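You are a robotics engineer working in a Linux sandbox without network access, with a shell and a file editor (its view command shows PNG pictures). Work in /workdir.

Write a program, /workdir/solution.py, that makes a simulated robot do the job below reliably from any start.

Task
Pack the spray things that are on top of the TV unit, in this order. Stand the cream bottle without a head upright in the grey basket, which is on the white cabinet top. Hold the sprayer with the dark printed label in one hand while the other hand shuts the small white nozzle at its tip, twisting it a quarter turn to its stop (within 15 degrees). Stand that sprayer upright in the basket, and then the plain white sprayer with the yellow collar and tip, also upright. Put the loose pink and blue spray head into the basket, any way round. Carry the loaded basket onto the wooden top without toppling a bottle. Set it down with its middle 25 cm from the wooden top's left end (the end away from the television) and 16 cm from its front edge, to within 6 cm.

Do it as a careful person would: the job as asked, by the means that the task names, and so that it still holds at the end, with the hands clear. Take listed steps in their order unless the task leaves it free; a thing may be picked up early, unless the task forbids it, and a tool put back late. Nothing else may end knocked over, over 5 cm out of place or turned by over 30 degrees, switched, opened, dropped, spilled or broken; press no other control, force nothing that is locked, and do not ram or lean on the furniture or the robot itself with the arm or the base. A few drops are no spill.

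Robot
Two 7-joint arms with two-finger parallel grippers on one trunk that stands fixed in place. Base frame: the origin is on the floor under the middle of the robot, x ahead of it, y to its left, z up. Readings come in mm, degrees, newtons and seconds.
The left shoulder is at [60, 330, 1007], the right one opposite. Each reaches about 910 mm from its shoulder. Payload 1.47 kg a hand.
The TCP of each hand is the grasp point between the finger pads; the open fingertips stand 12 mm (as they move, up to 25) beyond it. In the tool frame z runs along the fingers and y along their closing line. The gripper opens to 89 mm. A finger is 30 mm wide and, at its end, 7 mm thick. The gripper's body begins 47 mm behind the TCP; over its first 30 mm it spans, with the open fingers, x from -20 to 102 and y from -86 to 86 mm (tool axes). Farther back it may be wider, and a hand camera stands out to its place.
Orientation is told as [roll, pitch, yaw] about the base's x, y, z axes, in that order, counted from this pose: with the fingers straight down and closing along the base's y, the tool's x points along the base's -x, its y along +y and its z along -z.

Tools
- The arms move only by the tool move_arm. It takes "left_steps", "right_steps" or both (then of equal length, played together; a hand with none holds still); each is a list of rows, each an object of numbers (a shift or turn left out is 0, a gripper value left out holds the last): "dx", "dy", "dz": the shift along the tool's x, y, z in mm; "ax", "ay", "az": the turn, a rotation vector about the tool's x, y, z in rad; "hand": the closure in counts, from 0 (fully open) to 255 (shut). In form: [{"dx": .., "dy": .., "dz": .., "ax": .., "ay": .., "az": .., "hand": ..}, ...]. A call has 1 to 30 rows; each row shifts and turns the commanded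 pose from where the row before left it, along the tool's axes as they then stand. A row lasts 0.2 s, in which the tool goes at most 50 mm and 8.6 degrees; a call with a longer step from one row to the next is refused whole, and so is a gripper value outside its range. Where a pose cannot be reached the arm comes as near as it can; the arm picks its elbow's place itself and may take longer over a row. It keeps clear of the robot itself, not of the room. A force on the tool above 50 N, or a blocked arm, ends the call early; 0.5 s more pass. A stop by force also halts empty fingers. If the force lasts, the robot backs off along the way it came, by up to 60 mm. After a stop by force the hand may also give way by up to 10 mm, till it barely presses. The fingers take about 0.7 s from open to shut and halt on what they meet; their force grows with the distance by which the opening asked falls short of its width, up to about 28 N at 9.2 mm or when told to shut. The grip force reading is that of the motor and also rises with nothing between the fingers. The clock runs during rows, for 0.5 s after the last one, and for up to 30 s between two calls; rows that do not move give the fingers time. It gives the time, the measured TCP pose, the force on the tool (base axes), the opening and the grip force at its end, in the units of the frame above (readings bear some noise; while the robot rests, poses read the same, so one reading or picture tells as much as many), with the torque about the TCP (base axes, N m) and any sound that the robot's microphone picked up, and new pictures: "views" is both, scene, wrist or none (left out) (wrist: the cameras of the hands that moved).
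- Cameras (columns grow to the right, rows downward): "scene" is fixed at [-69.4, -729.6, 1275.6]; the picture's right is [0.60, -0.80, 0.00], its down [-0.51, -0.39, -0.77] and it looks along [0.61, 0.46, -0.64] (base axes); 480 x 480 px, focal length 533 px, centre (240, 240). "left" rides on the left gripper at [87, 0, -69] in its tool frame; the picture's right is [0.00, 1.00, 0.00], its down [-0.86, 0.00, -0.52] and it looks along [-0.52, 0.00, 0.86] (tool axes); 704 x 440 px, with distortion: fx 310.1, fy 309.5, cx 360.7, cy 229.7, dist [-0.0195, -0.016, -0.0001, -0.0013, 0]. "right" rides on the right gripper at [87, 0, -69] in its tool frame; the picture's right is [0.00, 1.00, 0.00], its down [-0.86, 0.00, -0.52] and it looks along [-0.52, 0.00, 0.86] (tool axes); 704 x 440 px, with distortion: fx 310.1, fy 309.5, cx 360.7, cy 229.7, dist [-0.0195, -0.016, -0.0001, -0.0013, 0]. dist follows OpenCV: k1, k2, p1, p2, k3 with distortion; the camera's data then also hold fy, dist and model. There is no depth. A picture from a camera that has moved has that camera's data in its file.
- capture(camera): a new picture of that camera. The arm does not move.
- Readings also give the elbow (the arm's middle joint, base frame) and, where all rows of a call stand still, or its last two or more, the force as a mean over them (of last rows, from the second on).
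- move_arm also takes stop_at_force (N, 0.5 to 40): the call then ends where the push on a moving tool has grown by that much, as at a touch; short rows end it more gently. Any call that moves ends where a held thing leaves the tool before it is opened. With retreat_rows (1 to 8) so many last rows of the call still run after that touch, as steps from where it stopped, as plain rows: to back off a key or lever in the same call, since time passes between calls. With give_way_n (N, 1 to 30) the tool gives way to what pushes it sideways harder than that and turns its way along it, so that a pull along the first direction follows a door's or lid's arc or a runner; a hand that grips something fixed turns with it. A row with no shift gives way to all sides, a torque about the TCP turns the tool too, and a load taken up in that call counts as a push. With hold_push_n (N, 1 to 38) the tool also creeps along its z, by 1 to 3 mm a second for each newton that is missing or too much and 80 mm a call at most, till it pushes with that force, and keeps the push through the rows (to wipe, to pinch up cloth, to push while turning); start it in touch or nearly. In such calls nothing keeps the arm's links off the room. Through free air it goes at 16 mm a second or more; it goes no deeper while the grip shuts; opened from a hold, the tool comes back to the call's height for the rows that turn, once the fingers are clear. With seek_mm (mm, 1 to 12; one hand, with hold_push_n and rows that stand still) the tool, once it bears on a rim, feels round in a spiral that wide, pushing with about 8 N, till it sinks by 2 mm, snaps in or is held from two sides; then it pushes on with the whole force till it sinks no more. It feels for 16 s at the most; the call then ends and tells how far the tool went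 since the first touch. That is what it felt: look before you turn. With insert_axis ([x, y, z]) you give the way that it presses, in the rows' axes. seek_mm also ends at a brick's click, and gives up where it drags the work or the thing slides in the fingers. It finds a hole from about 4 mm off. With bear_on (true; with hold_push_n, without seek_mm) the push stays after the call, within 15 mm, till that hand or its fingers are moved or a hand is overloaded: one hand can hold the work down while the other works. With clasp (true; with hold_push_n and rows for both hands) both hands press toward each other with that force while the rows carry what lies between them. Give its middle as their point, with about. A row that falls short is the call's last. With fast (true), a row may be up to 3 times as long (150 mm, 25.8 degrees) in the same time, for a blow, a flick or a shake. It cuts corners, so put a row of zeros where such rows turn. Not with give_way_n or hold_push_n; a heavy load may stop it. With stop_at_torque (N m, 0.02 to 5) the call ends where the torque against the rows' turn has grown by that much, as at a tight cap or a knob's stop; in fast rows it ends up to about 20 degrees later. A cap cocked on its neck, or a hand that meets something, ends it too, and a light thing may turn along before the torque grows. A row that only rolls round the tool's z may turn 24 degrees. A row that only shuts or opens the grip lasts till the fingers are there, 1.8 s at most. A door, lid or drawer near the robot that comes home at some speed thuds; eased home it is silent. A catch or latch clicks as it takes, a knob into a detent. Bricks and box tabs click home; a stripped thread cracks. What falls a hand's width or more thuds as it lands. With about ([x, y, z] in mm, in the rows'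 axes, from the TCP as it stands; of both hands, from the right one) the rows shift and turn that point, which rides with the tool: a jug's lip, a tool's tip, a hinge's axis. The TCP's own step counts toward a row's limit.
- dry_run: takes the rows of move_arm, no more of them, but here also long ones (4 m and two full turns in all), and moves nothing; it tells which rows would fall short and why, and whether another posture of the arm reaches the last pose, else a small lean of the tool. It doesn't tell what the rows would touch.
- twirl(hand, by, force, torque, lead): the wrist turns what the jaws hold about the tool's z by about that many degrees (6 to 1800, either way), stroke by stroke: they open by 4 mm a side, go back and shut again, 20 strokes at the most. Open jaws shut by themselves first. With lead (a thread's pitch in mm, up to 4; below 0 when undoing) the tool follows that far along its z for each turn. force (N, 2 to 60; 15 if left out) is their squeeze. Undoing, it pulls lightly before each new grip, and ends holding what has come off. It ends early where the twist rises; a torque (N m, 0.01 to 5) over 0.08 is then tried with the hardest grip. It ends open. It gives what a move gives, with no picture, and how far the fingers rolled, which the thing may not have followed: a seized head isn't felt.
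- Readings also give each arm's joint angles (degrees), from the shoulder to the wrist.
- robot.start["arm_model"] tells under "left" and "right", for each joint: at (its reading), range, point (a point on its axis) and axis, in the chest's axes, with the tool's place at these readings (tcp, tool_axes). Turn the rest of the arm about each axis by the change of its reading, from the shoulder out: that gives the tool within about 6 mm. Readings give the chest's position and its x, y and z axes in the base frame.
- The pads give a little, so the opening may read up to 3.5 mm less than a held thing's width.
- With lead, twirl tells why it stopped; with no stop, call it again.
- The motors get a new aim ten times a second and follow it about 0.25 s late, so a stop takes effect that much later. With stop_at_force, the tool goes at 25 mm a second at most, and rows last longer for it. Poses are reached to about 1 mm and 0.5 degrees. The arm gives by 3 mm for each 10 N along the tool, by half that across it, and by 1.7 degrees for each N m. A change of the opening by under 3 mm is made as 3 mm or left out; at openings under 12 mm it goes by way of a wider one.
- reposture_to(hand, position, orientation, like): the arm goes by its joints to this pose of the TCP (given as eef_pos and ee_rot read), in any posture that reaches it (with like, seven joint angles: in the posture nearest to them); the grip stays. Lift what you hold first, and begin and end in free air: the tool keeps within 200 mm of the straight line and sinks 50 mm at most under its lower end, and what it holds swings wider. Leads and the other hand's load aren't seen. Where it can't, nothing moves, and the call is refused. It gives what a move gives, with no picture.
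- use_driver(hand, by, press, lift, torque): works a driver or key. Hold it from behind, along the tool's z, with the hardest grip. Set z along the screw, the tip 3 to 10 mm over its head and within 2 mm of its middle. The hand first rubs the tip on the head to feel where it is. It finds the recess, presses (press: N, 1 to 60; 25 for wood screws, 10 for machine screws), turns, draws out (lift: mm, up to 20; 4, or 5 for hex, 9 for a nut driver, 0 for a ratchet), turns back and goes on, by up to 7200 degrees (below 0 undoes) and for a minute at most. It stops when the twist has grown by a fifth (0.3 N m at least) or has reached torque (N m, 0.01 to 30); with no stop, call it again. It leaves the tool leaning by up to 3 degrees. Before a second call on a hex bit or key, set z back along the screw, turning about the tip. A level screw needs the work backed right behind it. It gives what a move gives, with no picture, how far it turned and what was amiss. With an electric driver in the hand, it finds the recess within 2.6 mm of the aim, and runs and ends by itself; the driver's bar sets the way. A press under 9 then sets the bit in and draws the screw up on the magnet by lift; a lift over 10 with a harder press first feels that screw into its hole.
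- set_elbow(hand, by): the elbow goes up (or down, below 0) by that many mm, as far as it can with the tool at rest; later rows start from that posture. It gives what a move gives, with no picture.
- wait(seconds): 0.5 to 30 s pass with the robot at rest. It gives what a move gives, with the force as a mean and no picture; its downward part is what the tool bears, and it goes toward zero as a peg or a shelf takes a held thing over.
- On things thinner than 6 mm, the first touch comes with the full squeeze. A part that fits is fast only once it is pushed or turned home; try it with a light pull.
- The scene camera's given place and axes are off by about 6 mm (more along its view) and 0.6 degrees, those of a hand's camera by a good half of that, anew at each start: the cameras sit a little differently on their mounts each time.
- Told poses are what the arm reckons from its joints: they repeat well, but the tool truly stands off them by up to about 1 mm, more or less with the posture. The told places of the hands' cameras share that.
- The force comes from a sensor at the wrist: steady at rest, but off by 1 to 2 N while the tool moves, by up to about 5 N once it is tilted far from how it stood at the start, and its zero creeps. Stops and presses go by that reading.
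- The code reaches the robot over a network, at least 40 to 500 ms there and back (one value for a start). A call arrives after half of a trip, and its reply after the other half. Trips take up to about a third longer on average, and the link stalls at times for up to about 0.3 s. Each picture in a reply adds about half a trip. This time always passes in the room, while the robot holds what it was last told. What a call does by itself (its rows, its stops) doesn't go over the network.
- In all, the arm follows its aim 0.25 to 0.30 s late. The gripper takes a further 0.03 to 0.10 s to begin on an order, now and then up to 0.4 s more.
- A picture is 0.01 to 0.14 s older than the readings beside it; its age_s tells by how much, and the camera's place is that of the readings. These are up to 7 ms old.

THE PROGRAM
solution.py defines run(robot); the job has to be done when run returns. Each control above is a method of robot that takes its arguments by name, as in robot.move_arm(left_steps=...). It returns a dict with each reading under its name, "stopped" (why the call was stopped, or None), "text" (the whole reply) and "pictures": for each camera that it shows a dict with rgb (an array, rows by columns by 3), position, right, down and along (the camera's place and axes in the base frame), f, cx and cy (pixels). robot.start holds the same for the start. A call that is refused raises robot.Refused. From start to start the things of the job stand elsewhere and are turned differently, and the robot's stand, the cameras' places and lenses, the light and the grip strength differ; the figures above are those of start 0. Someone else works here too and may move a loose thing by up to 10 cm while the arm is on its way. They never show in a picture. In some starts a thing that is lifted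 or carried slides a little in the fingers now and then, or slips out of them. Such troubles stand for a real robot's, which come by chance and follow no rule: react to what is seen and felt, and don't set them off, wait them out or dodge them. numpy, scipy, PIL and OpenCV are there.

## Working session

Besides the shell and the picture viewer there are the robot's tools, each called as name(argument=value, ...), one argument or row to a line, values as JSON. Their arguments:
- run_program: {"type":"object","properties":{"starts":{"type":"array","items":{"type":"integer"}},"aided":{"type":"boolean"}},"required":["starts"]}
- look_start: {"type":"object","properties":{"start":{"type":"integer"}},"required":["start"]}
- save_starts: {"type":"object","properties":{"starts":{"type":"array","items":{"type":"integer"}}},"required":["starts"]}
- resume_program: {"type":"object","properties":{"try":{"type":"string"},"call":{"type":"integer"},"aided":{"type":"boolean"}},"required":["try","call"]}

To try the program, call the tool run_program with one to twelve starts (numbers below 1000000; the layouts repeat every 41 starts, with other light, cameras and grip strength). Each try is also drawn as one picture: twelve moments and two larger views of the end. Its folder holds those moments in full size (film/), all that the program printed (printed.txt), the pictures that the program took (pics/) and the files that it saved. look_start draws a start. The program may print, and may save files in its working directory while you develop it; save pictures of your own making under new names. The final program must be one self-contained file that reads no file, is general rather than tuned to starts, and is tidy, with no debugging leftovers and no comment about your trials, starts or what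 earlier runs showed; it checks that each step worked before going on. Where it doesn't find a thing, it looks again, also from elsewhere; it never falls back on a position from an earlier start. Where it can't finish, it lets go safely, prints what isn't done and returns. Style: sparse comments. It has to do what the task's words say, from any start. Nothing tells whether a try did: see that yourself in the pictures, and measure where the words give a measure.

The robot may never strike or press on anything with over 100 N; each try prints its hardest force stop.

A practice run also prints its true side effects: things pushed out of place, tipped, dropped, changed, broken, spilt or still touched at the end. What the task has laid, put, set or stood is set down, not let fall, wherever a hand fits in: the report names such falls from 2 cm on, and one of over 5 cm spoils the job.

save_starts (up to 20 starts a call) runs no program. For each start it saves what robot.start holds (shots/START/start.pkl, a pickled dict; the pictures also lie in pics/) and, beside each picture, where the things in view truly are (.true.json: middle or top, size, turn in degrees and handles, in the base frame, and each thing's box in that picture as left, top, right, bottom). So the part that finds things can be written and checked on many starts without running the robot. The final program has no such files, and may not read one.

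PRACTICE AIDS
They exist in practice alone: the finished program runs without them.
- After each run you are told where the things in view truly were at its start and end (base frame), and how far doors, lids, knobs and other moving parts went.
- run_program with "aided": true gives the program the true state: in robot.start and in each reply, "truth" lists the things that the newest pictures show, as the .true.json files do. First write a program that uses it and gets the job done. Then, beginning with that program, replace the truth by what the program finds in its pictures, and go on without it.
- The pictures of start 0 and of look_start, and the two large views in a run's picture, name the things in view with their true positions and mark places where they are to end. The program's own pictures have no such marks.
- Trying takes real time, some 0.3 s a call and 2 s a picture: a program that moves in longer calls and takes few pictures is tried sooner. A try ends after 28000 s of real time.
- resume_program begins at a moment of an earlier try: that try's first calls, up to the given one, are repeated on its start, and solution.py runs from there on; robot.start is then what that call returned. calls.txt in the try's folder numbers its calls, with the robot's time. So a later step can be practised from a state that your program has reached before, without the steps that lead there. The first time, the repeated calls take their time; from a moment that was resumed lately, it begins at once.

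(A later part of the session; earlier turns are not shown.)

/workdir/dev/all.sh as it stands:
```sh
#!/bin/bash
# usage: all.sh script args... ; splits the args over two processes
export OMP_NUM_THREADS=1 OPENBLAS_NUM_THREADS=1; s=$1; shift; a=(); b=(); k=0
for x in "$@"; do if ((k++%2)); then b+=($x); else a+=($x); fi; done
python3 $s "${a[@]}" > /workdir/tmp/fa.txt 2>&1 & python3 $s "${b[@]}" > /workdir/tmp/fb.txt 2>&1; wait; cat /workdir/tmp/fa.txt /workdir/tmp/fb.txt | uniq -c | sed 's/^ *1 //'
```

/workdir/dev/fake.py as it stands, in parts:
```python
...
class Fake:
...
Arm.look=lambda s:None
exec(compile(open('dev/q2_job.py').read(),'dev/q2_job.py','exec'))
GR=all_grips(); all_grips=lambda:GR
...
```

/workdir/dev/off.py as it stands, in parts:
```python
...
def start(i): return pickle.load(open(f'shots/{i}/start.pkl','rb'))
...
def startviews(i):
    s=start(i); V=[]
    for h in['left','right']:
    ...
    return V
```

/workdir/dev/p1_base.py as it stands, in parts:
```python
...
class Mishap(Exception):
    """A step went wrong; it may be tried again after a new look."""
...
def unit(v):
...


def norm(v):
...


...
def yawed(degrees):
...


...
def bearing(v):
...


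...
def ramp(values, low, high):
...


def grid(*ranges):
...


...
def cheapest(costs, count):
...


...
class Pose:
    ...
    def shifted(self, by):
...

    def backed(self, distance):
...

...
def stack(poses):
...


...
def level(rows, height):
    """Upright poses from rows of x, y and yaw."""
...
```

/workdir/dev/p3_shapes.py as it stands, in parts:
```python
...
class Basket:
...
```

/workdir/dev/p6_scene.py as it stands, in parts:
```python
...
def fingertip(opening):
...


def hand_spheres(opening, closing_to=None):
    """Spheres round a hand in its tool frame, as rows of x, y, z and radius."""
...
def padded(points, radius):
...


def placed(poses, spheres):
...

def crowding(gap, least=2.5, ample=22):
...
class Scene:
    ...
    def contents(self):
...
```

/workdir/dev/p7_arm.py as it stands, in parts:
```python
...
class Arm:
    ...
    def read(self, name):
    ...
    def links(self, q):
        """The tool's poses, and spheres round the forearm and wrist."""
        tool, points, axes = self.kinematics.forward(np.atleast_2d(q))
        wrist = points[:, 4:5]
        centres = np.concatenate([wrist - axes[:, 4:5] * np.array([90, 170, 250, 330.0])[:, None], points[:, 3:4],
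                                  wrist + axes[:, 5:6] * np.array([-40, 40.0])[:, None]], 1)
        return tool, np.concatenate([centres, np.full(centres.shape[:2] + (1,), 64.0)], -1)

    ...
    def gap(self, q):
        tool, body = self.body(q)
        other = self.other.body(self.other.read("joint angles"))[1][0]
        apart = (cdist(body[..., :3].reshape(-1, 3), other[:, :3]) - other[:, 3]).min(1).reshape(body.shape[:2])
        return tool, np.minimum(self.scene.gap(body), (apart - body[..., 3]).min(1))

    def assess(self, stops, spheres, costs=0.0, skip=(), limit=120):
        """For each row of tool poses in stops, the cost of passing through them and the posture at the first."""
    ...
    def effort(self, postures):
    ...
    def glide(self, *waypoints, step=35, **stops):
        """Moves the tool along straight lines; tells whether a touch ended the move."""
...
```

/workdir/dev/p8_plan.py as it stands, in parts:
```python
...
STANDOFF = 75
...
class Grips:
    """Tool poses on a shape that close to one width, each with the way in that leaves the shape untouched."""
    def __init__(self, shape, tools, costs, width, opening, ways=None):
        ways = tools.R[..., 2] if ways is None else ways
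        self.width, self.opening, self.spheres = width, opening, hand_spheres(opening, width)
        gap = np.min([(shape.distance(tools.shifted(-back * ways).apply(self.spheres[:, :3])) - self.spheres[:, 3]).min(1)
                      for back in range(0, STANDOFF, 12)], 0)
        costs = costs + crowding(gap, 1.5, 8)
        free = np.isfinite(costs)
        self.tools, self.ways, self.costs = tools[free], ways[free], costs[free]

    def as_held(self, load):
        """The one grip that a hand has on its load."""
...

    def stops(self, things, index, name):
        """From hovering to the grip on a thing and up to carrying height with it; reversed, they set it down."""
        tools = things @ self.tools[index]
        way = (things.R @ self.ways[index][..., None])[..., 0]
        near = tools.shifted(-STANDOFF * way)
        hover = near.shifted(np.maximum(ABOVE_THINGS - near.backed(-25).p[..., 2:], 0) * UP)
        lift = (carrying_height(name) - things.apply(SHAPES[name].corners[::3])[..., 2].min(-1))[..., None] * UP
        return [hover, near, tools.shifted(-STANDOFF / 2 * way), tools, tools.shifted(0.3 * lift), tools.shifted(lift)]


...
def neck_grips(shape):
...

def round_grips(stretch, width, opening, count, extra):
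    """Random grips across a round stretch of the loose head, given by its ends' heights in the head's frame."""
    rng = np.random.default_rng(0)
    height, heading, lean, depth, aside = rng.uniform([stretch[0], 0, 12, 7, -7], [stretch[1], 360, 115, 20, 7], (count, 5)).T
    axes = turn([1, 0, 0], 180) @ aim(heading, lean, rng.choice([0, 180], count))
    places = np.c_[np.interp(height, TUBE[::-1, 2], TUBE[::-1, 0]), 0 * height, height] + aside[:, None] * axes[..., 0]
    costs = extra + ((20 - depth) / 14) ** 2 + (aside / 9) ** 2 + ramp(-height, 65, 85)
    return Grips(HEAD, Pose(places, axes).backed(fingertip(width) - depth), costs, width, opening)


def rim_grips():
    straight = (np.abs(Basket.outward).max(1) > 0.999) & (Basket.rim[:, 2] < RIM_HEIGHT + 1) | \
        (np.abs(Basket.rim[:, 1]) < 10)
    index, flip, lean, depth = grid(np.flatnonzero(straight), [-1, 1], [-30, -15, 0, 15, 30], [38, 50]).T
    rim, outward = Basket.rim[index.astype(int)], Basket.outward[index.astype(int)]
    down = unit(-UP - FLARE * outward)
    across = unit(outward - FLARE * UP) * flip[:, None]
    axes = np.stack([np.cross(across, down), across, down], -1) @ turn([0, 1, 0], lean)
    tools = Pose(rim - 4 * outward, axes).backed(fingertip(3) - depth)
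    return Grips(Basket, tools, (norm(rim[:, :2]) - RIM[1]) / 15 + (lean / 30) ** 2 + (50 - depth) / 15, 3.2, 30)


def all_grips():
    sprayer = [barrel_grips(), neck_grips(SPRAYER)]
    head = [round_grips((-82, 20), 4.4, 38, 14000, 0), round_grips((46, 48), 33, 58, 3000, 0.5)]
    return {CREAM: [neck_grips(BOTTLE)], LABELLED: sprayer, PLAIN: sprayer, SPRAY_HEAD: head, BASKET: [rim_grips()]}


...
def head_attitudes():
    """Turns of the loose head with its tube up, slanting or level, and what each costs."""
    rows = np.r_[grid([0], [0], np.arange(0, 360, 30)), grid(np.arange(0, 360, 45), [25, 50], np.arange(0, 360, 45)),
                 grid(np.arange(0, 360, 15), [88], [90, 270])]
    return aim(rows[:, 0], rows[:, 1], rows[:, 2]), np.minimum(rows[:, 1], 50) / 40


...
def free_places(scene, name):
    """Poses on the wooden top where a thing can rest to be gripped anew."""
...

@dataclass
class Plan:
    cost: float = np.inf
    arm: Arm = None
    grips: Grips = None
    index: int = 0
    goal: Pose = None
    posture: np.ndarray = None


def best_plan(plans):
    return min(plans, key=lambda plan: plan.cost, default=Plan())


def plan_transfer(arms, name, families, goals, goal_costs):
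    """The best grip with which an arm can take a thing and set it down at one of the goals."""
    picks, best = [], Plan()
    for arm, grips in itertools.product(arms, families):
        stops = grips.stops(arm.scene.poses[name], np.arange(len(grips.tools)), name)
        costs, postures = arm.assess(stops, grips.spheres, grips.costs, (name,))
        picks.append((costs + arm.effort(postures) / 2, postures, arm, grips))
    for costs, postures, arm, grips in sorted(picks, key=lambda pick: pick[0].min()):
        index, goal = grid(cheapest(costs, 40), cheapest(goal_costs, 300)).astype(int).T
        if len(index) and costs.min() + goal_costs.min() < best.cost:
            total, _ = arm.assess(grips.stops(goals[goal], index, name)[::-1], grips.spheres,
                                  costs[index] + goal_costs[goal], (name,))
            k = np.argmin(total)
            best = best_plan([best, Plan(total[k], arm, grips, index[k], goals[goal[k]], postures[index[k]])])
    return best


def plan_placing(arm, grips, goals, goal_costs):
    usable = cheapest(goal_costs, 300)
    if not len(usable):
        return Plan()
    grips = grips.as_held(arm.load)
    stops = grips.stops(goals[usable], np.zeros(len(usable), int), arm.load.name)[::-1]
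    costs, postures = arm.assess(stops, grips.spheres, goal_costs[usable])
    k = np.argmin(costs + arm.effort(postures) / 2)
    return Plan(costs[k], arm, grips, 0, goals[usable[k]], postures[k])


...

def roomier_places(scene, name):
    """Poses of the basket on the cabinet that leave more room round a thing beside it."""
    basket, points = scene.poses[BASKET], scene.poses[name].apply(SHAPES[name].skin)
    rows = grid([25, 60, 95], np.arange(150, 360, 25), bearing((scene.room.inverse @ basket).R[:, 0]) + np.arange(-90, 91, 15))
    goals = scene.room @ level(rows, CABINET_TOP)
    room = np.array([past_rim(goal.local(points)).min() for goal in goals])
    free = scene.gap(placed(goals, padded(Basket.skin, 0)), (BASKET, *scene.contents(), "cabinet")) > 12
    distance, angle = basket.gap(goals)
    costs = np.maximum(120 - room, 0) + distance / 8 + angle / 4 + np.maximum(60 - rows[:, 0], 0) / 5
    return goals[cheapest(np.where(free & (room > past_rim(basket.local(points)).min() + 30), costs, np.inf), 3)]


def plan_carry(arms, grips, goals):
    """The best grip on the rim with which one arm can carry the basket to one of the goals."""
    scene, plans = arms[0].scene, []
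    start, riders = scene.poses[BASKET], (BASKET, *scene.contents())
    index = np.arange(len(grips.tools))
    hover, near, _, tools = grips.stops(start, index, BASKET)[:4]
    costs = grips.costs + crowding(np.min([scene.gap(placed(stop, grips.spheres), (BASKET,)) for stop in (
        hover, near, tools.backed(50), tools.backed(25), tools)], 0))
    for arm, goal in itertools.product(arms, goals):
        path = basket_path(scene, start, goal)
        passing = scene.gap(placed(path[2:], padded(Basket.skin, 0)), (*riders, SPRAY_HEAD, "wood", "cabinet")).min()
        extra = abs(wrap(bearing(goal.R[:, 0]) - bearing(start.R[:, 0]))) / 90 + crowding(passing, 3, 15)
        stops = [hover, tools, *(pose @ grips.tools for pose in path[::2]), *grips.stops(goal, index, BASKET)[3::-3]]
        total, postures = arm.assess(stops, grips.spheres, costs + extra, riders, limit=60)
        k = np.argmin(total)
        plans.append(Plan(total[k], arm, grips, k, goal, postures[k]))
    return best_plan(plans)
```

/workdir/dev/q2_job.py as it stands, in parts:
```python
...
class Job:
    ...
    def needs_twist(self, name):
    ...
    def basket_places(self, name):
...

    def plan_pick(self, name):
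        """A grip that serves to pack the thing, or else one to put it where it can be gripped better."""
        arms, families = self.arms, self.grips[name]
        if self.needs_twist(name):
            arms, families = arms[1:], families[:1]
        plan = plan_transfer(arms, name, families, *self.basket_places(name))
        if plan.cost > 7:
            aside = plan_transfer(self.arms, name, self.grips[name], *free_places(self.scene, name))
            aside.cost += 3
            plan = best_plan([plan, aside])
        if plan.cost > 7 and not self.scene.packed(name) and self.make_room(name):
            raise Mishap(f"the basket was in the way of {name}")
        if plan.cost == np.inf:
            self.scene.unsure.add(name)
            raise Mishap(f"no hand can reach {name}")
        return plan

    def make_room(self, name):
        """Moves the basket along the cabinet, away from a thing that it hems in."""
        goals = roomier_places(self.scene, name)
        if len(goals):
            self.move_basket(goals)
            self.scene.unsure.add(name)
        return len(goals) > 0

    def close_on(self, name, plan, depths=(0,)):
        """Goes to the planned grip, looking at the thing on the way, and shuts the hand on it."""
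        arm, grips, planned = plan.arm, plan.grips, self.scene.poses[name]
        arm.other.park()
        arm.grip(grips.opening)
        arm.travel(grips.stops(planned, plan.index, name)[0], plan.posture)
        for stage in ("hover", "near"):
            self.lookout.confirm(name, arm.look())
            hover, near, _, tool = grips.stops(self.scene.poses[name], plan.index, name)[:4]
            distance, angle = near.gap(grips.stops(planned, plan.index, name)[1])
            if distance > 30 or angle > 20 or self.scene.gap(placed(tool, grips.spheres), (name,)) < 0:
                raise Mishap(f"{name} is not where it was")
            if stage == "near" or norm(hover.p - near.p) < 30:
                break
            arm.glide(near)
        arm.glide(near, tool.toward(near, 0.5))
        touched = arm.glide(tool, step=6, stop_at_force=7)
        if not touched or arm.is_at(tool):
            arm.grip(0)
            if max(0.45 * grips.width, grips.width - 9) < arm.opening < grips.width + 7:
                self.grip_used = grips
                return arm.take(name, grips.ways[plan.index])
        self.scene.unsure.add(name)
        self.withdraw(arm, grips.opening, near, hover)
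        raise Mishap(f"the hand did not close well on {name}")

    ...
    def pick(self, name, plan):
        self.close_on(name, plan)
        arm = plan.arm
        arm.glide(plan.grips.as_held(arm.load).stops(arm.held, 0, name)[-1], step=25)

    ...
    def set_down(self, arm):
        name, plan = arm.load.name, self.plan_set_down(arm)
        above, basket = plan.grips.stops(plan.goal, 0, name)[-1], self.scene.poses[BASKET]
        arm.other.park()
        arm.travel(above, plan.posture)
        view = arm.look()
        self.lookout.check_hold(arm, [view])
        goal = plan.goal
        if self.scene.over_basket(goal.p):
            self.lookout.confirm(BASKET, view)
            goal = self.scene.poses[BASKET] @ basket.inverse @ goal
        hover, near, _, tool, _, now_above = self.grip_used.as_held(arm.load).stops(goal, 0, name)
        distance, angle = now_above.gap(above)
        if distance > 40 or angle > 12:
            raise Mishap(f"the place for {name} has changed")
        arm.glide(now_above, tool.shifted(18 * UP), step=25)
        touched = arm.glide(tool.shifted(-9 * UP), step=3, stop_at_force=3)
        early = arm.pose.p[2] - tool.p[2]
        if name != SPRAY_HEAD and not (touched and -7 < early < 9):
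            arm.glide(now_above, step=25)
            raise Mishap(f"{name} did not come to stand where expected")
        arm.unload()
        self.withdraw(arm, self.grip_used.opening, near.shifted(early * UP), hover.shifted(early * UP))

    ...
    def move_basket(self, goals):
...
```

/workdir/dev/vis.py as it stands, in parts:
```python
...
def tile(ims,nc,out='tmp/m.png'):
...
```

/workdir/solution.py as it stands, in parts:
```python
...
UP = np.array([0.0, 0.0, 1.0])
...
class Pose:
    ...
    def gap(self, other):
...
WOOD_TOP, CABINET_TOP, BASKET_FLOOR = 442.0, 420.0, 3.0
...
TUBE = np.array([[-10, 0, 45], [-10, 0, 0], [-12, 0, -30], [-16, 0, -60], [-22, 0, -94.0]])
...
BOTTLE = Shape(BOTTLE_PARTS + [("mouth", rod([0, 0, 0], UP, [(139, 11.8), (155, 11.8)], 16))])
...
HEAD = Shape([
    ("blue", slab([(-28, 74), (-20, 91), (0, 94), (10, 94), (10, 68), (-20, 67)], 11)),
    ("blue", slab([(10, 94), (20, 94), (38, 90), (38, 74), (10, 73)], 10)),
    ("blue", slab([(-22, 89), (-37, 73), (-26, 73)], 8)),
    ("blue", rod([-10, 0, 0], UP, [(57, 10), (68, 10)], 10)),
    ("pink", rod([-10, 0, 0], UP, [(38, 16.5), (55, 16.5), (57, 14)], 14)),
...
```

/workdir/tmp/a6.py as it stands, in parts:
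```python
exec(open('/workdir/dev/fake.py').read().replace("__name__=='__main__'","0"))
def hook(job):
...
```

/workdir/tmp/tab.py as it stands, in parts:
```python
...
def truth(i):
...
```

```bash
cd /workdir && python3 - <<'E'
import re
s=open('dev/p7_arm.py').read()
s=s.replace("wrist - axes[:, 4:5] * np.array([90, 170, 250, 330.0])","wrist + axes[:, 4:5] * np.array([90, 170, 250, 330.0])")
open('dev/p7_arm.py','w').write(s)
E
dev/all.sh tmp/a7.py 0 1 7 10 13 23 32 33 34 37;  dev/all.sh tmp/a6.py 0 1 7 10 13 23 32 33 34 37
```

```text
== 0 [array([904.7, 873.3, 844.7, 960.4]), array([931.1, 953.5, 971.1, 963. ])]
 w 4.4 left 605 wrist min 590.0 <725: 534 ik 473 best strain 0.0 links gap 142.75303907744524
 w 4.4 right 605 wrist min 701.0 <725: 34 ik 0 best strain inf links gap 
== 7 [array([942.5, 963.4, 982.4, 956.3]), array([832.5, 802.2, 780. , 858. ])]
== 13 [array([927. , 885.5, 859.4, 917.6]), array([950.6, 935.8, 936. , 908.5])]
 w 4.4 left 452 wrist min 612.0 <725: 442 ik 306 best strain 0.2 links gap 143.09317904607576
 w 4.4 right 452 wrist min 675.0 <725: 99 ik 0 best strain inf links gap 
 w 33 left 230 wrist min 675.0 <725: 88 ik 0 best strain inf links gap 
 w 33 right 230 wrist min 689.0 <725: 106 ik 0 best strain inf links gap 
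== 32 [array([929.4, 906.9, 899. , 901.6]), array([ 941.4,  971.2, 1006.3,  888.4])]
 w 4.4 left 454 wrist min 641.0 <725: 199 ik 57 best strain 1.7 links gap 126.183722772142
 w 4.4 right 454 wrist min 721.0 <725: 1 ik 0 best strain inf links gap 
== 34 [array([893.1, 880.1, 879.5, 867.9]), array([ 969.3, 1007.4, 1047.3,  923.6])]
 w 4.4 left 11 wrist min 641.0 <725: 11 ik 11 best strain 0.6 links gap 133.975139808707
 w 4.4 right 11 wrist min 793.0 <725: 0 ik 0 best strain inf links gap 
== 1 [array([872.9, 824.9, 784.7, 914.4]), array([906.5, 867.9, 842.9, 904.8])]
 w 4.4 left 5 wrist min 608.0 <725: 5 ik 4 best strain 2.3 links gap 100.6250609954972
 w 4.4 right 5 wrist min 680.0 <725: 3 ik 1 best strain 4.7 links gap -52.69538571444957
 w 33 left 2 wrist min 617.0 <725: 2 ik 1 best strain 2.4 links gap 86.99747699369868
 w 33 right 2 wrist min 774.0 <725: 0 ik 0 best strain inf links gap 
== 10 [array([889.5, 884.1, 889.9, 860.9]), array([1003.5, 1046.8, 1090.5,  956.3])]
 w 4.4 left 190 wrist min 640.0 <725: 77 ik 37 best strain 0.6 links gap 136.66570941806458
 w 4.4 right 190 wrist min 818.0 <725: 0 ik 0 best strain inf links gap 
 w 33 left 119 wrist min 658.0 <725: 56 ik 28 best strain 1.0 links gap 130.81288390570182
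 w 33 right 119 wrist min 793.0 <725: 0 ik 0 best strain inf links gap 
== 23 [array([915. , 939.9, 970.1, 872.9]), array([884.5, 856.7, 843.9, 863.8])]
== 33 [array([865.5, 849.1, 846.1, 840.8]), array([910.5, 948.2, 988.4, 862.8])]
 w 4.4 left 28 wrist min 611.0 <725: 28 ik 28 best strain 0.0 links gap 137.87441135359717
 w 4.4 right 28 wrist min 729.0 <725: 0 ik 0 best strain inf links gap 
== 37 [array([907.4, 865.2, 833.8, 926. ]), array([971.8, 939.1, 921.5, 952.2])]
 w 4.4 left 2017 wrist min 576.0 <725: 1782 ik 1556 best strain 0.0 links gap 148.59850829496895
 w 4.4 right 2017 wrist min 666.0 <725: 745 ik 0 best strain inf links gap 
 w 33 left 67 wrist min 702.0 <725: 4 ik 0 best strain inf links gap 
 w 33 right 67 wrist min 714.0 <725: 8 ik 0 best strain inf links gap 
      2 Trying again: the basket was in the way of the labelled sprayer.
== layout 0 goals 237 free 564
   all w4 n12851 free202 best15 L1.4 Rinf | w33 n1057 free0 best-5 Linf Rinf
   nobottles w4 n12851 free206 best15 L1.4 Rinf | w33 n1057 free0 best-5 Linf Rinf
   nobasket w4 n12851 free605 best21 L1.4 Rinf | w33 n1057 free0 best-5 Linf Rinf
   transfer 3.363925007354387 aside 3.3618093486400435
      5 Trying again: the basket was in the way of the labelled sprayer.
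      3 Trying again: no hand can reach the labelled sprayer.
Stopping: too many tries.
7 ['packing the labelled sprayer', 'packing the plain sprayer', 'packing the pink and blue spray head', 'carrying the basket', 'shutting the nozzle'] cre l w37 c0.3 h-120 t35|bas l w3 c1.0 h-5 t13|bas l w3 c0.5 h10 t13|bas l w3 c0.3 h-106 t20|bas l w3 c0.2 h-155 t13|bas l w3 c0.0 h-170 t13 legs 11 sim 142 cpu 12
== layout 13 goals 223 free 564
   all w4 n12851 free2 best3 L7.8 Rinf | w33 n1057 free0 best-2 Linf Rinf
   nobottles w4 n12851 free74 best9 L3.6 Rinf | w33 n1057 free0 best-2 Linf Rinf
   nobasket w4 n12851 free452 best20 L4.1 Rinf | w33 n1057 free230 best27 Linf Rinf
   transfer 9.53121278320683 aside 9.073120723856656
== layout 32 goals 255 free 564
   all w4 n12851 free28 best8 Linf Rinf | w33 n1057 free0 best-17 Linf Rinf
   nobottles w4 n12851 free28 best8 Linf Rinf | w33 n1057 free0 best-17 Linf Rinf
   nobasket w4 n12851 free454 best14 Linf Rinf | w33 n1057 free0 best-16 Linf Rinf
   transfer inf aside inf
      4 Trying again: the basket was in the way of the labelled sprayer.
Stopping: too many tries.
34 ['packing the labelled sprayer', 'packing the plain sprayer', 'packing the pink and blue spray head', 'carrying the basket', 'shutting the nozzle'] cre l w37 c0.5 h-60 t35|bas l w3 c0.1 h0 t13|bas l w3 c0.6 h0 t13|bas l w3 c0.2 h14 t13|bas l w3 c0.3 h14 t13|lab r w37 c8.2 h14 t45|lab r w37 c5.9 h44 t44|lab r w37 c5.9 h44 t44|lab r w37 c5.9 h44 t44 legs 14 sim 200 cpu 14
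      7 Trying again: the hands cannot meet at the nozzle.
Stopping: too many tries.
1 ['packing the labelled sprayer', 'packing the plain sprayer', 'packing the pink and blue spray head', 'carrying the basket', 'shutting the nozzle'] cre l w37 c0.3 h-120 t35|lab l w37 c6.4 h-60 t54|lab l w17 c5.0 h89 t12 legs 12 sim 81 cpu 5
== layout 10 goals 259 free 564
   all w4 n12851 free10 best7 Linf Rinf | w33 n1057 free0 best1 Linf Rinf
   nobottles w4 n12851 free10 best7 Linf Rinf | w33 n1057 free0 best1 Linf Rinf
   nobasket w4 n12851 free190 best14 L4.2 Rinf | w33 n1057 free119 best16 L5.0 Rinf
   transfer inf aside inf
Stopping: too many tries.
23 ['packing the labelled sprayer', 'packing the plain sprayer', 'packing the pink and blue spray head', 'carrying the basket', 'shutting the nozzle'] cre l w37 c0.2 h-120 t35|lab l w37 c6.9 h-60 t54|lab l w37 c5.4 h-44 t54|lab l w37 c5.3 h-45 t54|lab l w37 c5.3 h-45 t54|lab l w37 c5.3 h-45 t54|lab l w37 c5.3 h-45 t54|lab l w37 c5.3 h-45 t54|lab l w37 c5.3 h-45 t54 legs 10 sim 179 cpu 8
      8 Trying again: no hand can reach the labelled sprayer.
Stopping: too many tries.
33 ['packing the labelled sprayer', 'packing the plain sprayer', 'packing the pink and blue spray head', 'carrying the basket', 'shutting the nozzle'] cre l w37 c0.9 h-60 t35 legs 7 sim 36 cpu 6
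== layout 37 goals 239 free 564
   all w4 n12851 free520 best19 L1.6 Rinf | w33 n1057 free0 best0 Linf Rinf
   nobottles w4 n12851 free1321 best26 L0.5 Rinf | w33 n1057 free1 best3 Linf Rinf
   nobasket w4 n12851 free2017 best32 L0.5 Rinf | w33 n1057 free67 best21 Linf Rinf
   transfer 2.6932124555547996 aside 2.5951708558533646
```

```bash
cd /workdir && python3 - <<'E'
s=open('dev/p7_arm.py').read()
s=s.replace("""        wrist = points[:, 4:5]
        centres = np.concatenate([wrist + axes[:, 4:5] * np.array([90, 170, 250, 330.0])[:, None], points[:, 3:4],
""","""        wrist, forearm = points[:, 4:5], self.kinematics.sense * axes[:, 4:5]
        centres = np.concatenate([wrist - forearm * np.array([90, 170, 250, 330.0])[:, None], points[:, 3:4],
""")
open('dev/p7_arm.py','w').write(s)
E
python3 - <<'E'
exec(open('/workdir/dev/fake.py').read().replace("__name__=='__main__'","0"))
r=Fake(0); job=Job(r)
for a in job.arms: print(a.kinematics.sense,a.links(a.read('joint angles'))[1][0].T, a.read('elbow'))
E
dev/all.sh tmp/a6.py 0 1 7 10 13 23 32 33 34 37
```

```text
-1.0 [[ 502.2  446.2  390.2  334.2  276.7  543.4  587. ]
 [ 205.1  241.6  278.1  314.6  318.1  130.5  197.6]
 [1132.2 1176.1 1220.1 1264.1 1210.7 1082.7 1082.8]
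 [  64.    64.    64.    64.    64.    64.    64. ]] [ 276.9  318.  1211.2]
1.0 [[ 205.   153.7  102.3   51.    -4.6  289.8  235.6]
 [-332.8 -380.1 -427.4 -474.6 -480.9 -309.  -250.2]
 [1193.  1232.2 1271.3 1310.4 1255.2 1149.  1149. ]
 [  64.    64.    64.    64.    64.    64.    64. ]] [  -4.9 -481.1 1255.2]
== layout 0 goals 245 free 564
   all w4 n12851 free0 best-4 Linf Rinf | w33 n1057 free0 best-5 Linf Rinf
   nobottles w4 n12851 free1 best3 L6.7 Rinf | w33 n1057 free0 best-5 Linf Rinf
   nobasket w4 n12851 free605 best21 L3.2 Rinf | w33 n1057 free0 best-5 Linf Rinf
   transfer inf aside inf
== layout 7 goals 224 free 564
   all w4 n12851 free0 best-0 Linf Rinf | w33 n1057 free0 best-17 Linf Rinf
   nobottles w4 n12851 free0 best-0 Linf Rinf | w33 n1057 free0 best-17 Linf Rinf
   nobasket w4 n12851 free0 best-0 Linf Rinf | w33 n1057 free0 best-17 Linf Rinf
   transfer inf aside inf
== layout 13 goals 231 free 564
   all w4 n12851 free0 best2 Linf Rinf | w33 n1057 free0 best-2 Linf Rinf
   nobottles w4 n12851 free74 best9 L3.6 Rinf | w33 n1057 free0 best-2 Linf Rinf
   nobasket w4 n12851 free452 best20 L4.1 Rinf | w33 n1057 free230 best27 Linf Rinf
   transfer inf aside inf
== layout 32 goals 262 free 564
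   all w4 n12851 free28 best8 Linf Rinf | w33 n1057 free0 best-18 Linf Rinf
   nobottles w4 n12851 free28 best8 Linf Rinf | w33 n1057 free0 best-17 Linf Rinf
   nobasket w4 n12851 free454 best14 L6.1 Rinf | w33 n1057 free0 best-16 Linf Rinf
   transfer inf aside inf
== layout 34 goals 249 free 564
   all w4 n12851 free0 best-7 Linf Rinf | w33 n1057 free0 best-15 Linf Rinf
   nobottles w4 n12851 free0 best-7 Linf Rinf | w33 n1057 free0 best-8 Linf Rinf
   nobasket w4 n12851 free11 best5 Linf Rinf | w33 n1057 free0 best-1 Linf Rinf
   transfer inf aside inf
== layout 1 goals 236 free 564
   all w4 n12851 free0 best-5 Linf Rinf | w33 n1057 free0 best-13 Linf Rinf
   nobottles w4 n12851 free0 best-1 Linf Rinf | w33 n1057 free0 best-9 Linf Rinf
   nobasket w4 n12851 free5 best6 Linf Rinf | w33 n1057 free2 best3 Linf Rinf
   transfer inf aside inf
== layout 10 goals 264 free 564
   all w4 n12851 free10 best7 Linf Rinf | w33 n1057 free0 best1 Linf Rinf
   nobottles w4 n12851 free10 best7 Linf Rinf | w33 n1057 free0 best1 Linf Rinf
   nobasket w4 n12851 free190 best14 L4.2 Rinf | w33 n1057 free119 best16 L5.4 Rinf
   transfer inf aside inf
== layout 23 goals 259 free 564
   all w4 n12851 free0 best0 Linf Rinf | w33 n1057 free0 best-22 Linf Rinf
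   nobottles w4 n12851 free0 best0 Linf Rinf | w33 n1057 free0 best-20 Linf Rinf
   nobasket w4 n12851 free0 best0 Linf Rinf | w33 n1057 free0 best-13 Linf Rinf
   transfer inf aside inf
== layout 33 goals 244 free 564
   all w4 n12851 free20 best7 L3.4 Rinf | w33 n1057 free0 best1 Linf Rinf
   nobottles w4 n12851 free20 best7 L3.4 Rinf | w33 n1057 free0 best1 Linf Rinf
   nobasket w4 n12851 free28 best7 L3.4 Rinf | w33 n1057 free0 best1 Linf Rinf
   transfer 8.490172662196528 aside 5.519611663124625
== layout 37 goals 249 free 564
   all w4 n12851 free510 best14 L2.2 Rinf | w33 n1057 free0 best0 Linf Rinf
   nobottles w4 n12851 free1321 best26 L0.5 Rinf | w33 n1057 free1 best3 Linf Rinf
   nobasket w4 n12851 free2017 best32 L0.5 Rinf | w33 n1057 free67 best21 Linf Rinf
   transfer 2.8881584655607218 aside 2.8904288132542906
```

```bash
cd /workdir && python3 - <<'E'
s=open('dev/p8_plan.py').read()

s=s.replace('''        costs = costs + crowding(gap, 1.5, 8)
        free = np.isfinite(costs)
''','''        shut = placed(tools, hand_spheres(width + 4))
        costs = costs + crowding(gap, 1.5, 8)
        free = np.isfinite(costs) & ((shape.distance(shut[..., :3]) - shut[..., 3]).min(1) > -2.5)
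''')
s=s.replace('''    def stops(self, things, index, name):''','''    def stops(self, things, index, name, sway=0):''')
s=s.replace('''        return [hover, near, tools.shifted(-STANDOFF / 2 * way), tools, tools.shifted(0.3 * lift), tools.shifted(lift)]
''','''        rising = [tools.shifted(sway + 40 * UP + share * (lift - 40 * UP)) for share in (0, 0.5, 1)]
        return [hover, near, tools.shifted(-STANDOFF / 2 * way), tools, *rising]
''')
a=s.index('def round_grips'); b=s.index('def rim_grips')
s=s[:a]+'''def head_grips():
    """Random grips on the loose head: on its tube, collar, flanks and nose, and from its top to under its collar."""
    rng = np.random.default_rng(0)

    def pinches(centres, closings, depths, width, opening, costs):
        depth, aside = rng.uniform([depths[0], -7], [depths[1], 7], (len(centres), 2)).T
        closings = closings * rng.choice([-1, 1], (len(centres), 1))
        across = unit(np.cross(closings, rng.normal(size=centres.shape)))
        axes = np.stack([across, closings, np.cross(across, closings)], -1)
        tools = Pose(centres + aside[:, None] * across, axes).backed(fingertip(width) - depth)
        return Grips(HEAD, tools, costs + ((depths[1] - depth) / 12) ** 2 + (aside / 9) ** 2, width, opening)

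    heights, spokes = rng.uniform(-82, 20, 20000), yawed(rng.uniform(0, 360, 20000))[..., 0]
    tube = np.c_[np.interp(heights, TUBE[::-1, 2], TUBE[::-1, 0]), 0 * heights, heights]
    return [pinches(tube, spokes, (8, 20), 4.4, 38, ramp(-heights, 65, 85)),
            pinches(tube, spokes, (6, 16), 4.4, 22, ramp(-heights, 65, 85) + 2),
            pinches(np.tile([-10, 0, 47], (3000, 1)), spokes[:3000], (7, 20), 33, 56, 0.5),
            pinches(rng.uniform([-15, 0, 80], [30, 0, 84], (2000, 3)), [0, 1, 0], (4, 14), 21.5, 48, 0),
            pinches(np.tile([41, 0, 82], (2000, 1)), UP, (4, 12), 16, 36, 1),
            pinches(rng.uniform([-20, -10, 66], [0, 10, 66], (3000, 3)), UP, (4, 12), 55, 78, 1.5)]


'''+s[b:]
s=s.replace('''    head = [round_grips((-82, 20), 4.4, 38, 14000, 0), round_grips((46, 48), 33, 58, 3000, 0.5)]
    return {CREAM: [neck_grips(BOTTLE)], LABELLED: sprayer, PLAIN: sprayer, SPRAY_HEAD: head, BASKET: [rim_grips()]}
''','''    return {CREAM: [neck_grips(BOTTLE)], LABELLED: sprayer, PLAIN: sprayer, SPRAY_HEAD: head_grips(),
            BASKET: [rim_grips()]}
''')
s=s.replace('''grid(np.arange(0, 360, 15), [88], [90, 270])]''','''grid(np.arange(0, 360, 20), [88], [0, 90, 180, 270])]''')

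a=s.index('@dataclass\nclass Plan'); b=s.index('def plan_placing')
s=s[:a]+'''@dataclass
class Plan:
    cost: float = np.inf
    arm: Arm = None
    grips: Grips = None
    index: int = 0
    goal: Pose = None
    posture: np.ndarray = None
    sway: np.ndarray = 0


def best_plan(plans):
    return min(plans, key=lambda plan: plan.cost, default=Plan())


def way_up(scene, name, sway):
    """Spheres on a thing's skin at several stages of being lifted."""
    stages = [scene.poses[name].shifted(min(rise / 40, 1) * sway + rise * UP) for rise in (20, 40, 70, 100, 140, 180)]
    return placed(stack(stages), padded(SHAPES[name].skin, 0)).reshape(-1, 4)


def ways_to_take(arms, name, families, skip=()):
    """For each arm and kind of grip, a plan that holds the costs and postures of all its grips."""
    scene, skip = arms[0].scene, (name, *skip)
    sways = np.outer([0, -12, -25, -50], scene.room.R[:, 0])
    gaps = [scene.gap(way_up(scene, name, sway), (*skip, "wood", "cabinet")) for sway in sways]
    k = np.argmax(np.minimum(gaps, 35) - norm(sways) / 20)
    plans = []
    for arm, grips in itertools.product(arms, families):
        index = np.arange(len(grips.tools))
        stops = grips.stops(scene.poses[name], index, name, sways[k])
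        costs, postures = arm.assess(stops, grips.spheres, grips.costs + 8 * (1 - ramp(gaps[k], -4, 4)), skip)
        plans.append(Plan(costs + arm.effort(postures) / 2, arm, grips, index, None, postures, sways[k]))
    return sorted(plans, key=lambda plan: plan.cost.min())


def plan_transfer(ways, name, goals, goal_costs):
    """The best way to take a thing that also serves to set it down at one of the goals."""
    best = Plan()
    for way in ways:
        index, goal = grid(cheapest(way.cost, 40), cheapest(goal_costs, 300)).astype(int).T
        if len(index) and way.cost.min() + goal_costs.min() < best.cost:
            total, _ = way.arm.assess(way.grips.stops(goals[goal], index, name)[::-1], way.grips.spheres,
                                      way.cost[index] + goal_costs[goal], (name,))
            k = np.argmin(total)
            if total[k] < best.cost:
                best = Plan(total[k], way.arm, way.grips, index[k], goals[goal[k]], way.posture[index[k]], way.sway)
    return best


'''+s[b:]

a=s.index('def roomier_places'); b=s.index('def plan_carry')
s=s[:a]+'''def roomier_places(arms, name, families):
    """Poses of the basket on the cabinet that leave a hand room to take a thing, and what taking it then costs."""
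    scene = arms[0].scene
    basket, riders = scene.poses[BASKET], (BASKET, *scene.contents())
    yaw = bearing((scene.room.inverse @ basket).R[:, 0])
    rows = grid([30, 60, 95], np.arange(140, 400, 25), yaw + np.arange(-90, 91, 15))
    goals = scene.room @ level(rows, CABINET_TOP)
    free = scene.gap(placed(goals, padded(Basket.skin, 0)), (*riders, "cabinet")) > 12
    goals, rows = goals[free], rows[free]
    others = [each for each in (*scene.poses, *scene.furniture) if each not in riders]
    ways, costs = ways_to_take(arms, name, families, riders), np.full(len(goals), np.inf)
    for way in ways[:3]:
        for k in cheapest(way.cost, 24)[::3]:
            stops = stack(way.grips.stops(scene.poses[name], k, name, way.sway))
            swept = np.r_[placed(stops, way.grips.spheres).reshape(-1, 4), way_up(scene, name, way.sway)[::3]]
            costs = np.minimum(costs, way.cost[k] + crowding(scene.gap(placed(basket @ goals.inverse, swept), others), 8, 30))
    distance, angle = basket.gap(goals)
    order = cheapest(costs + distance / 150 + angle / 60 + np.maximum(60 - rows[:, 0], 0) / 40, 3)
    return goals[order], costs[order].max(initial=0) if len(order) else np.inf


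'''+s[b:]
open('dev/p8_plan.py','w').write(s)

s=open('dev/q2_job.py').read()
a=s.index('    def plan_pick'); b=s.index('    def close_on')
s=s[:a]+'''    def plan_pick(self, name):
        """A grip that serves to pack the thing, or else one to put it where it can be gripped better."""
        families = self.grips[name]
        ways = fitting = ways_to_take(self.arms, name, families)
        if self.needs_twist(name):
            fitting = [way for way in ways if way.arm.side == "right" and way.grips is families[0]]
        plan = plan_transfer(fitting, name, *self.basket_places(name))
        if plan.cost > 7:
            aside = plan_transfer(ways, name, *free_places(self.scene, name))
            aside.cost += 3
            plan = best_plan([plan, aside])
        if ways[0].cost.min() > 5 and name not in self.scene.contents():
            goals, cost = roomier_places(self.arms, name, families)
            if cost + 2.5 < ways[0].cost.min():
                self.move_basket(goals)
                self.scene.unsure.add(name)
                raise Mishap(f"the basket was in the way of {name}")
        if plan.cost == np.inf:
            self.scene.unsure.add(name)
            raise Mishap(f"no hand can reach {name}")
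        return plan

'''+s[b:]
s=s.replace('''        arm.glide(plan.grips.as_held(arm.load).stops(arm.held, 0, name)[-1], step=25)''','''        arm.glide(*plan.grips.as_held(arm.load).stops(arm.held, 0, name, plan.sway)[4::2], step=25)''')
s=s.replace("hover, near, _, tool, _, now_above =","hover, near, _, tool, *_, now_above =")
open('dev/q2_job.py','w').write(s)
E
python3 - <<'E'
exec(open('/workdir/dev/fake.py').read().replace("__name__=='__main__'","0"))
for n,f in GR.items(): print(n,[(g.width,len(g.tools)) for g in f])
E
time dev/all.sh dev/fake.py 0 1 7 10 13 23 32 33 34 37 17 28
```

```text
the cream bottle [(37, 144)]
the labelled sprayer [(17, 6), (37, 104)]
the plain sprayer [(17, 6), (37, 104)]
the pink and blue spray head [(4.4, 12630), (4.4, 12683), (33, 953), (21.5, 1490), (16, 723), (55, 61)]
the basket [(3.2, 536)]
Trying again: the basket was in the way of the pink and blue spray head.
0 ok cre l w37 c0.3 h-105 t35|bas l w3 c1.9 h93 t13|pin l w4 c2.6 h-32 t15|bas l w3 c4.1 h-60 t20 legs 23 sim 201 cpu 12
Trying again: the basket was in the way of the pink and blue spray head.
7 ok cre l w37 c0.3 h-120 t35|bas r w3 c0.2 h-5 t13|pin r w55 c9.6 h-25 t45|pin r w4 c0.5 h111 t9|bas r w3 c1.2 h-19 t13 legs 24 sim 219 cpu 15
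Trying again: the basket was in the way of the pink and blue spray head.
13 ok cre l w37 c1.1 h-45 t45|bas l w3 c0.1 h74 t13|pin l w4 c2.3 h-34 t37|bas r w3 c1.3 h25 t20 legs 23 sim 195 cpu 10
Trying again: the basket was in the way of the pink and blue spray head.
Stopping: too many tries.
32 ['packing the pink and blue spray head', 'carrying the basket'] bas l w3 c0.1 h6 t13|pin r w16 c9.0 h6 t29|pin r w21 c4.5 h-179 t2|pin r w21 c4.3 h179 t2|pin r w21 c4.3 h179 t2|pin r w21 c4.3 h179 t2|pin r w21 c4.3 h179 t2|pin r w21 c4.3 h179 t2 legs 22 sim 281 cpu 28
Trying again: the basket was in the way of the pink and blue spray head.
34 ok bas r w3 c0.0 h0 t13|pin l w16 c6.7 h-6 t27|pin r w16 c4.7 h-77 t8|bas r w3 c1.4 h0 t13 legs 25 sim 221 cpu 10
Stopping: too many tries.
17 ['packing the plain sprayer', 'packing the pink and blue spray head', 'carrying the basket'] pla r w17 c3.9 h89 t17|pla r w17 c3.3 h89 t23|pla r w17 c3.3 h90 t23|pla r w17 c3.3 h90 t23|pla r w17 c3.3 h90 t23|pla r w17 c3.3 h90 t23|pla r w17 c3.3 h90 t23|pla r w17 c3.3 h90 t23 legs 15 sim 216 cpu 9
1 ok cre l w37 c0.3 h-120 t35|pin l w4 c5.4 h-2 t25|bas r w3 c1.2 h83 t13 legs 21 sim 171 cpu 8
10 ok cre l w37 c0.4 h-75 t35|pin l w16 c10.1 h-29 t9|bas r w3 c0.2 h0 t13 legs 20 sim 170 cpu 8
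Trying again: the basket was in the way of the pink and blue spray head.
23 ok cre l w37 c0.2 h-120 t35|bas l w3 c0.0 h96 t13|pin r w4 c6.9 h18 t40|bas r w3 c2.8 h96 t13 legs 22 sim 192 cpu 12
      8 Trying again: no hand can carry the basket.
Stopping: too many tries.
33 ['carrying the basket'] cre l w37 c0.9 h-60 t35|pin l w16 c3.7 h-10 t21 legs 21 sim 147 cpu 9
Trying again: the basket was in the way of the pink and blue spray head.
37 ok cre r w37 c3.0 h-30 t35|lab r w17 c2.6 h89 t41|bas l w3 c0.5 h51 t20|pin l w4 c1.2 h-4 t29|bas r w3 c2.4 h66 t20 legs 24 sim 198 cpu 13
Trying again: the basket was in the way of the pink and blue spray head.
28 ok bas r w3 c0.0 h58 t13|pin r w4 c2.5 h35 t34|bas r w3 c2.5 h58 t13 legs 22 sim 196 cpu 10
real	1m29.894s
user	2m33.346s
sys	0m2.444s
```

```bash
cd /workdir && python3 - <<'E'
exec(open('/workdir/dev/off.py').read())
for i in (17,28):
    T=truth(i)
    for k,v in T.items():
        if 'pink' in k or k=='basket': print(i,k,{a:b for a,b in v.items() if a not in('name',)})
V=startviews(17)
s=start(17)
ims=[cv2.resize(np.clip(v.rgb*1.5,0,255).astype(np.uint8),None,fx=1,fy=1) for v in V]
sc=s['pictures']['scene']['rgb']; sc=cv2.resize(sc[60:260,120:360],None,fx=2.2,fy=2.2,interpolation=cv2.INTER_CUBIC)
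sc=cv2.copyMakeBorder(sc,0,0,0,1408-sc.shape[1],0)
cv2.imwrite('tmp/m.png',np.vstack([np.hstack(ims),sc])[...,::-1])
E
```

```text
17 pink and blue spray head {'centre': [638.0, 60.0, 466.0], 'size': [75.0, 33.0, 189.0], 'yaw': 102.0, 'tilt': 96, 'foot_top_z': [418.0, 513.0], 'box': [464, 263, 540, 292]}
17 basket {'centre': [468.0, 71.0, 473.0], 'size': [333.0, 248.0, 107.0], 'yaw': -3.0, 'tilt': 0, 'foot_top_z': [420.0, 527.0], 'handles': [[303.0, 79.0, 520.0], [633.0, 63.0, 520.0]], 'box': [461, 116, 656, 300]}
17 pink and blue spray head nozzle {'centre': [636.0, -26.0, 501.0], 'handles': [[636.0, -26.0, 501.0]], 'moves': 'turns', 'axis': [0.02, -0.11, 0.99], 'pivot': [636.0, -26.0, 494.0], 'now': 90.0, 'shut_open': [0.0, 90.0]}
28 pink and blue spray head {'centre': [713.0, 51.0, 451.0], 'size': [75.0, 33.0, 189.0], 'yaw': -46.0, 'tilt': 84, 'foot_top_z': [401.0, 500.0], 'box': [575, 262, 629, 292]}
28 basket {'centre': [538.0, 98.0, 473.0], 'size': [333.0, 248.0, 107.0], 'yaw': 149.0, 'tilt': 0, 'foot_top_z': [420.0, 527.0], 'handles': [[680.0, 14.0, 520.0], [396.0, 182.0, 520.0]], 'box': [578, 78, 776, 316]}
```

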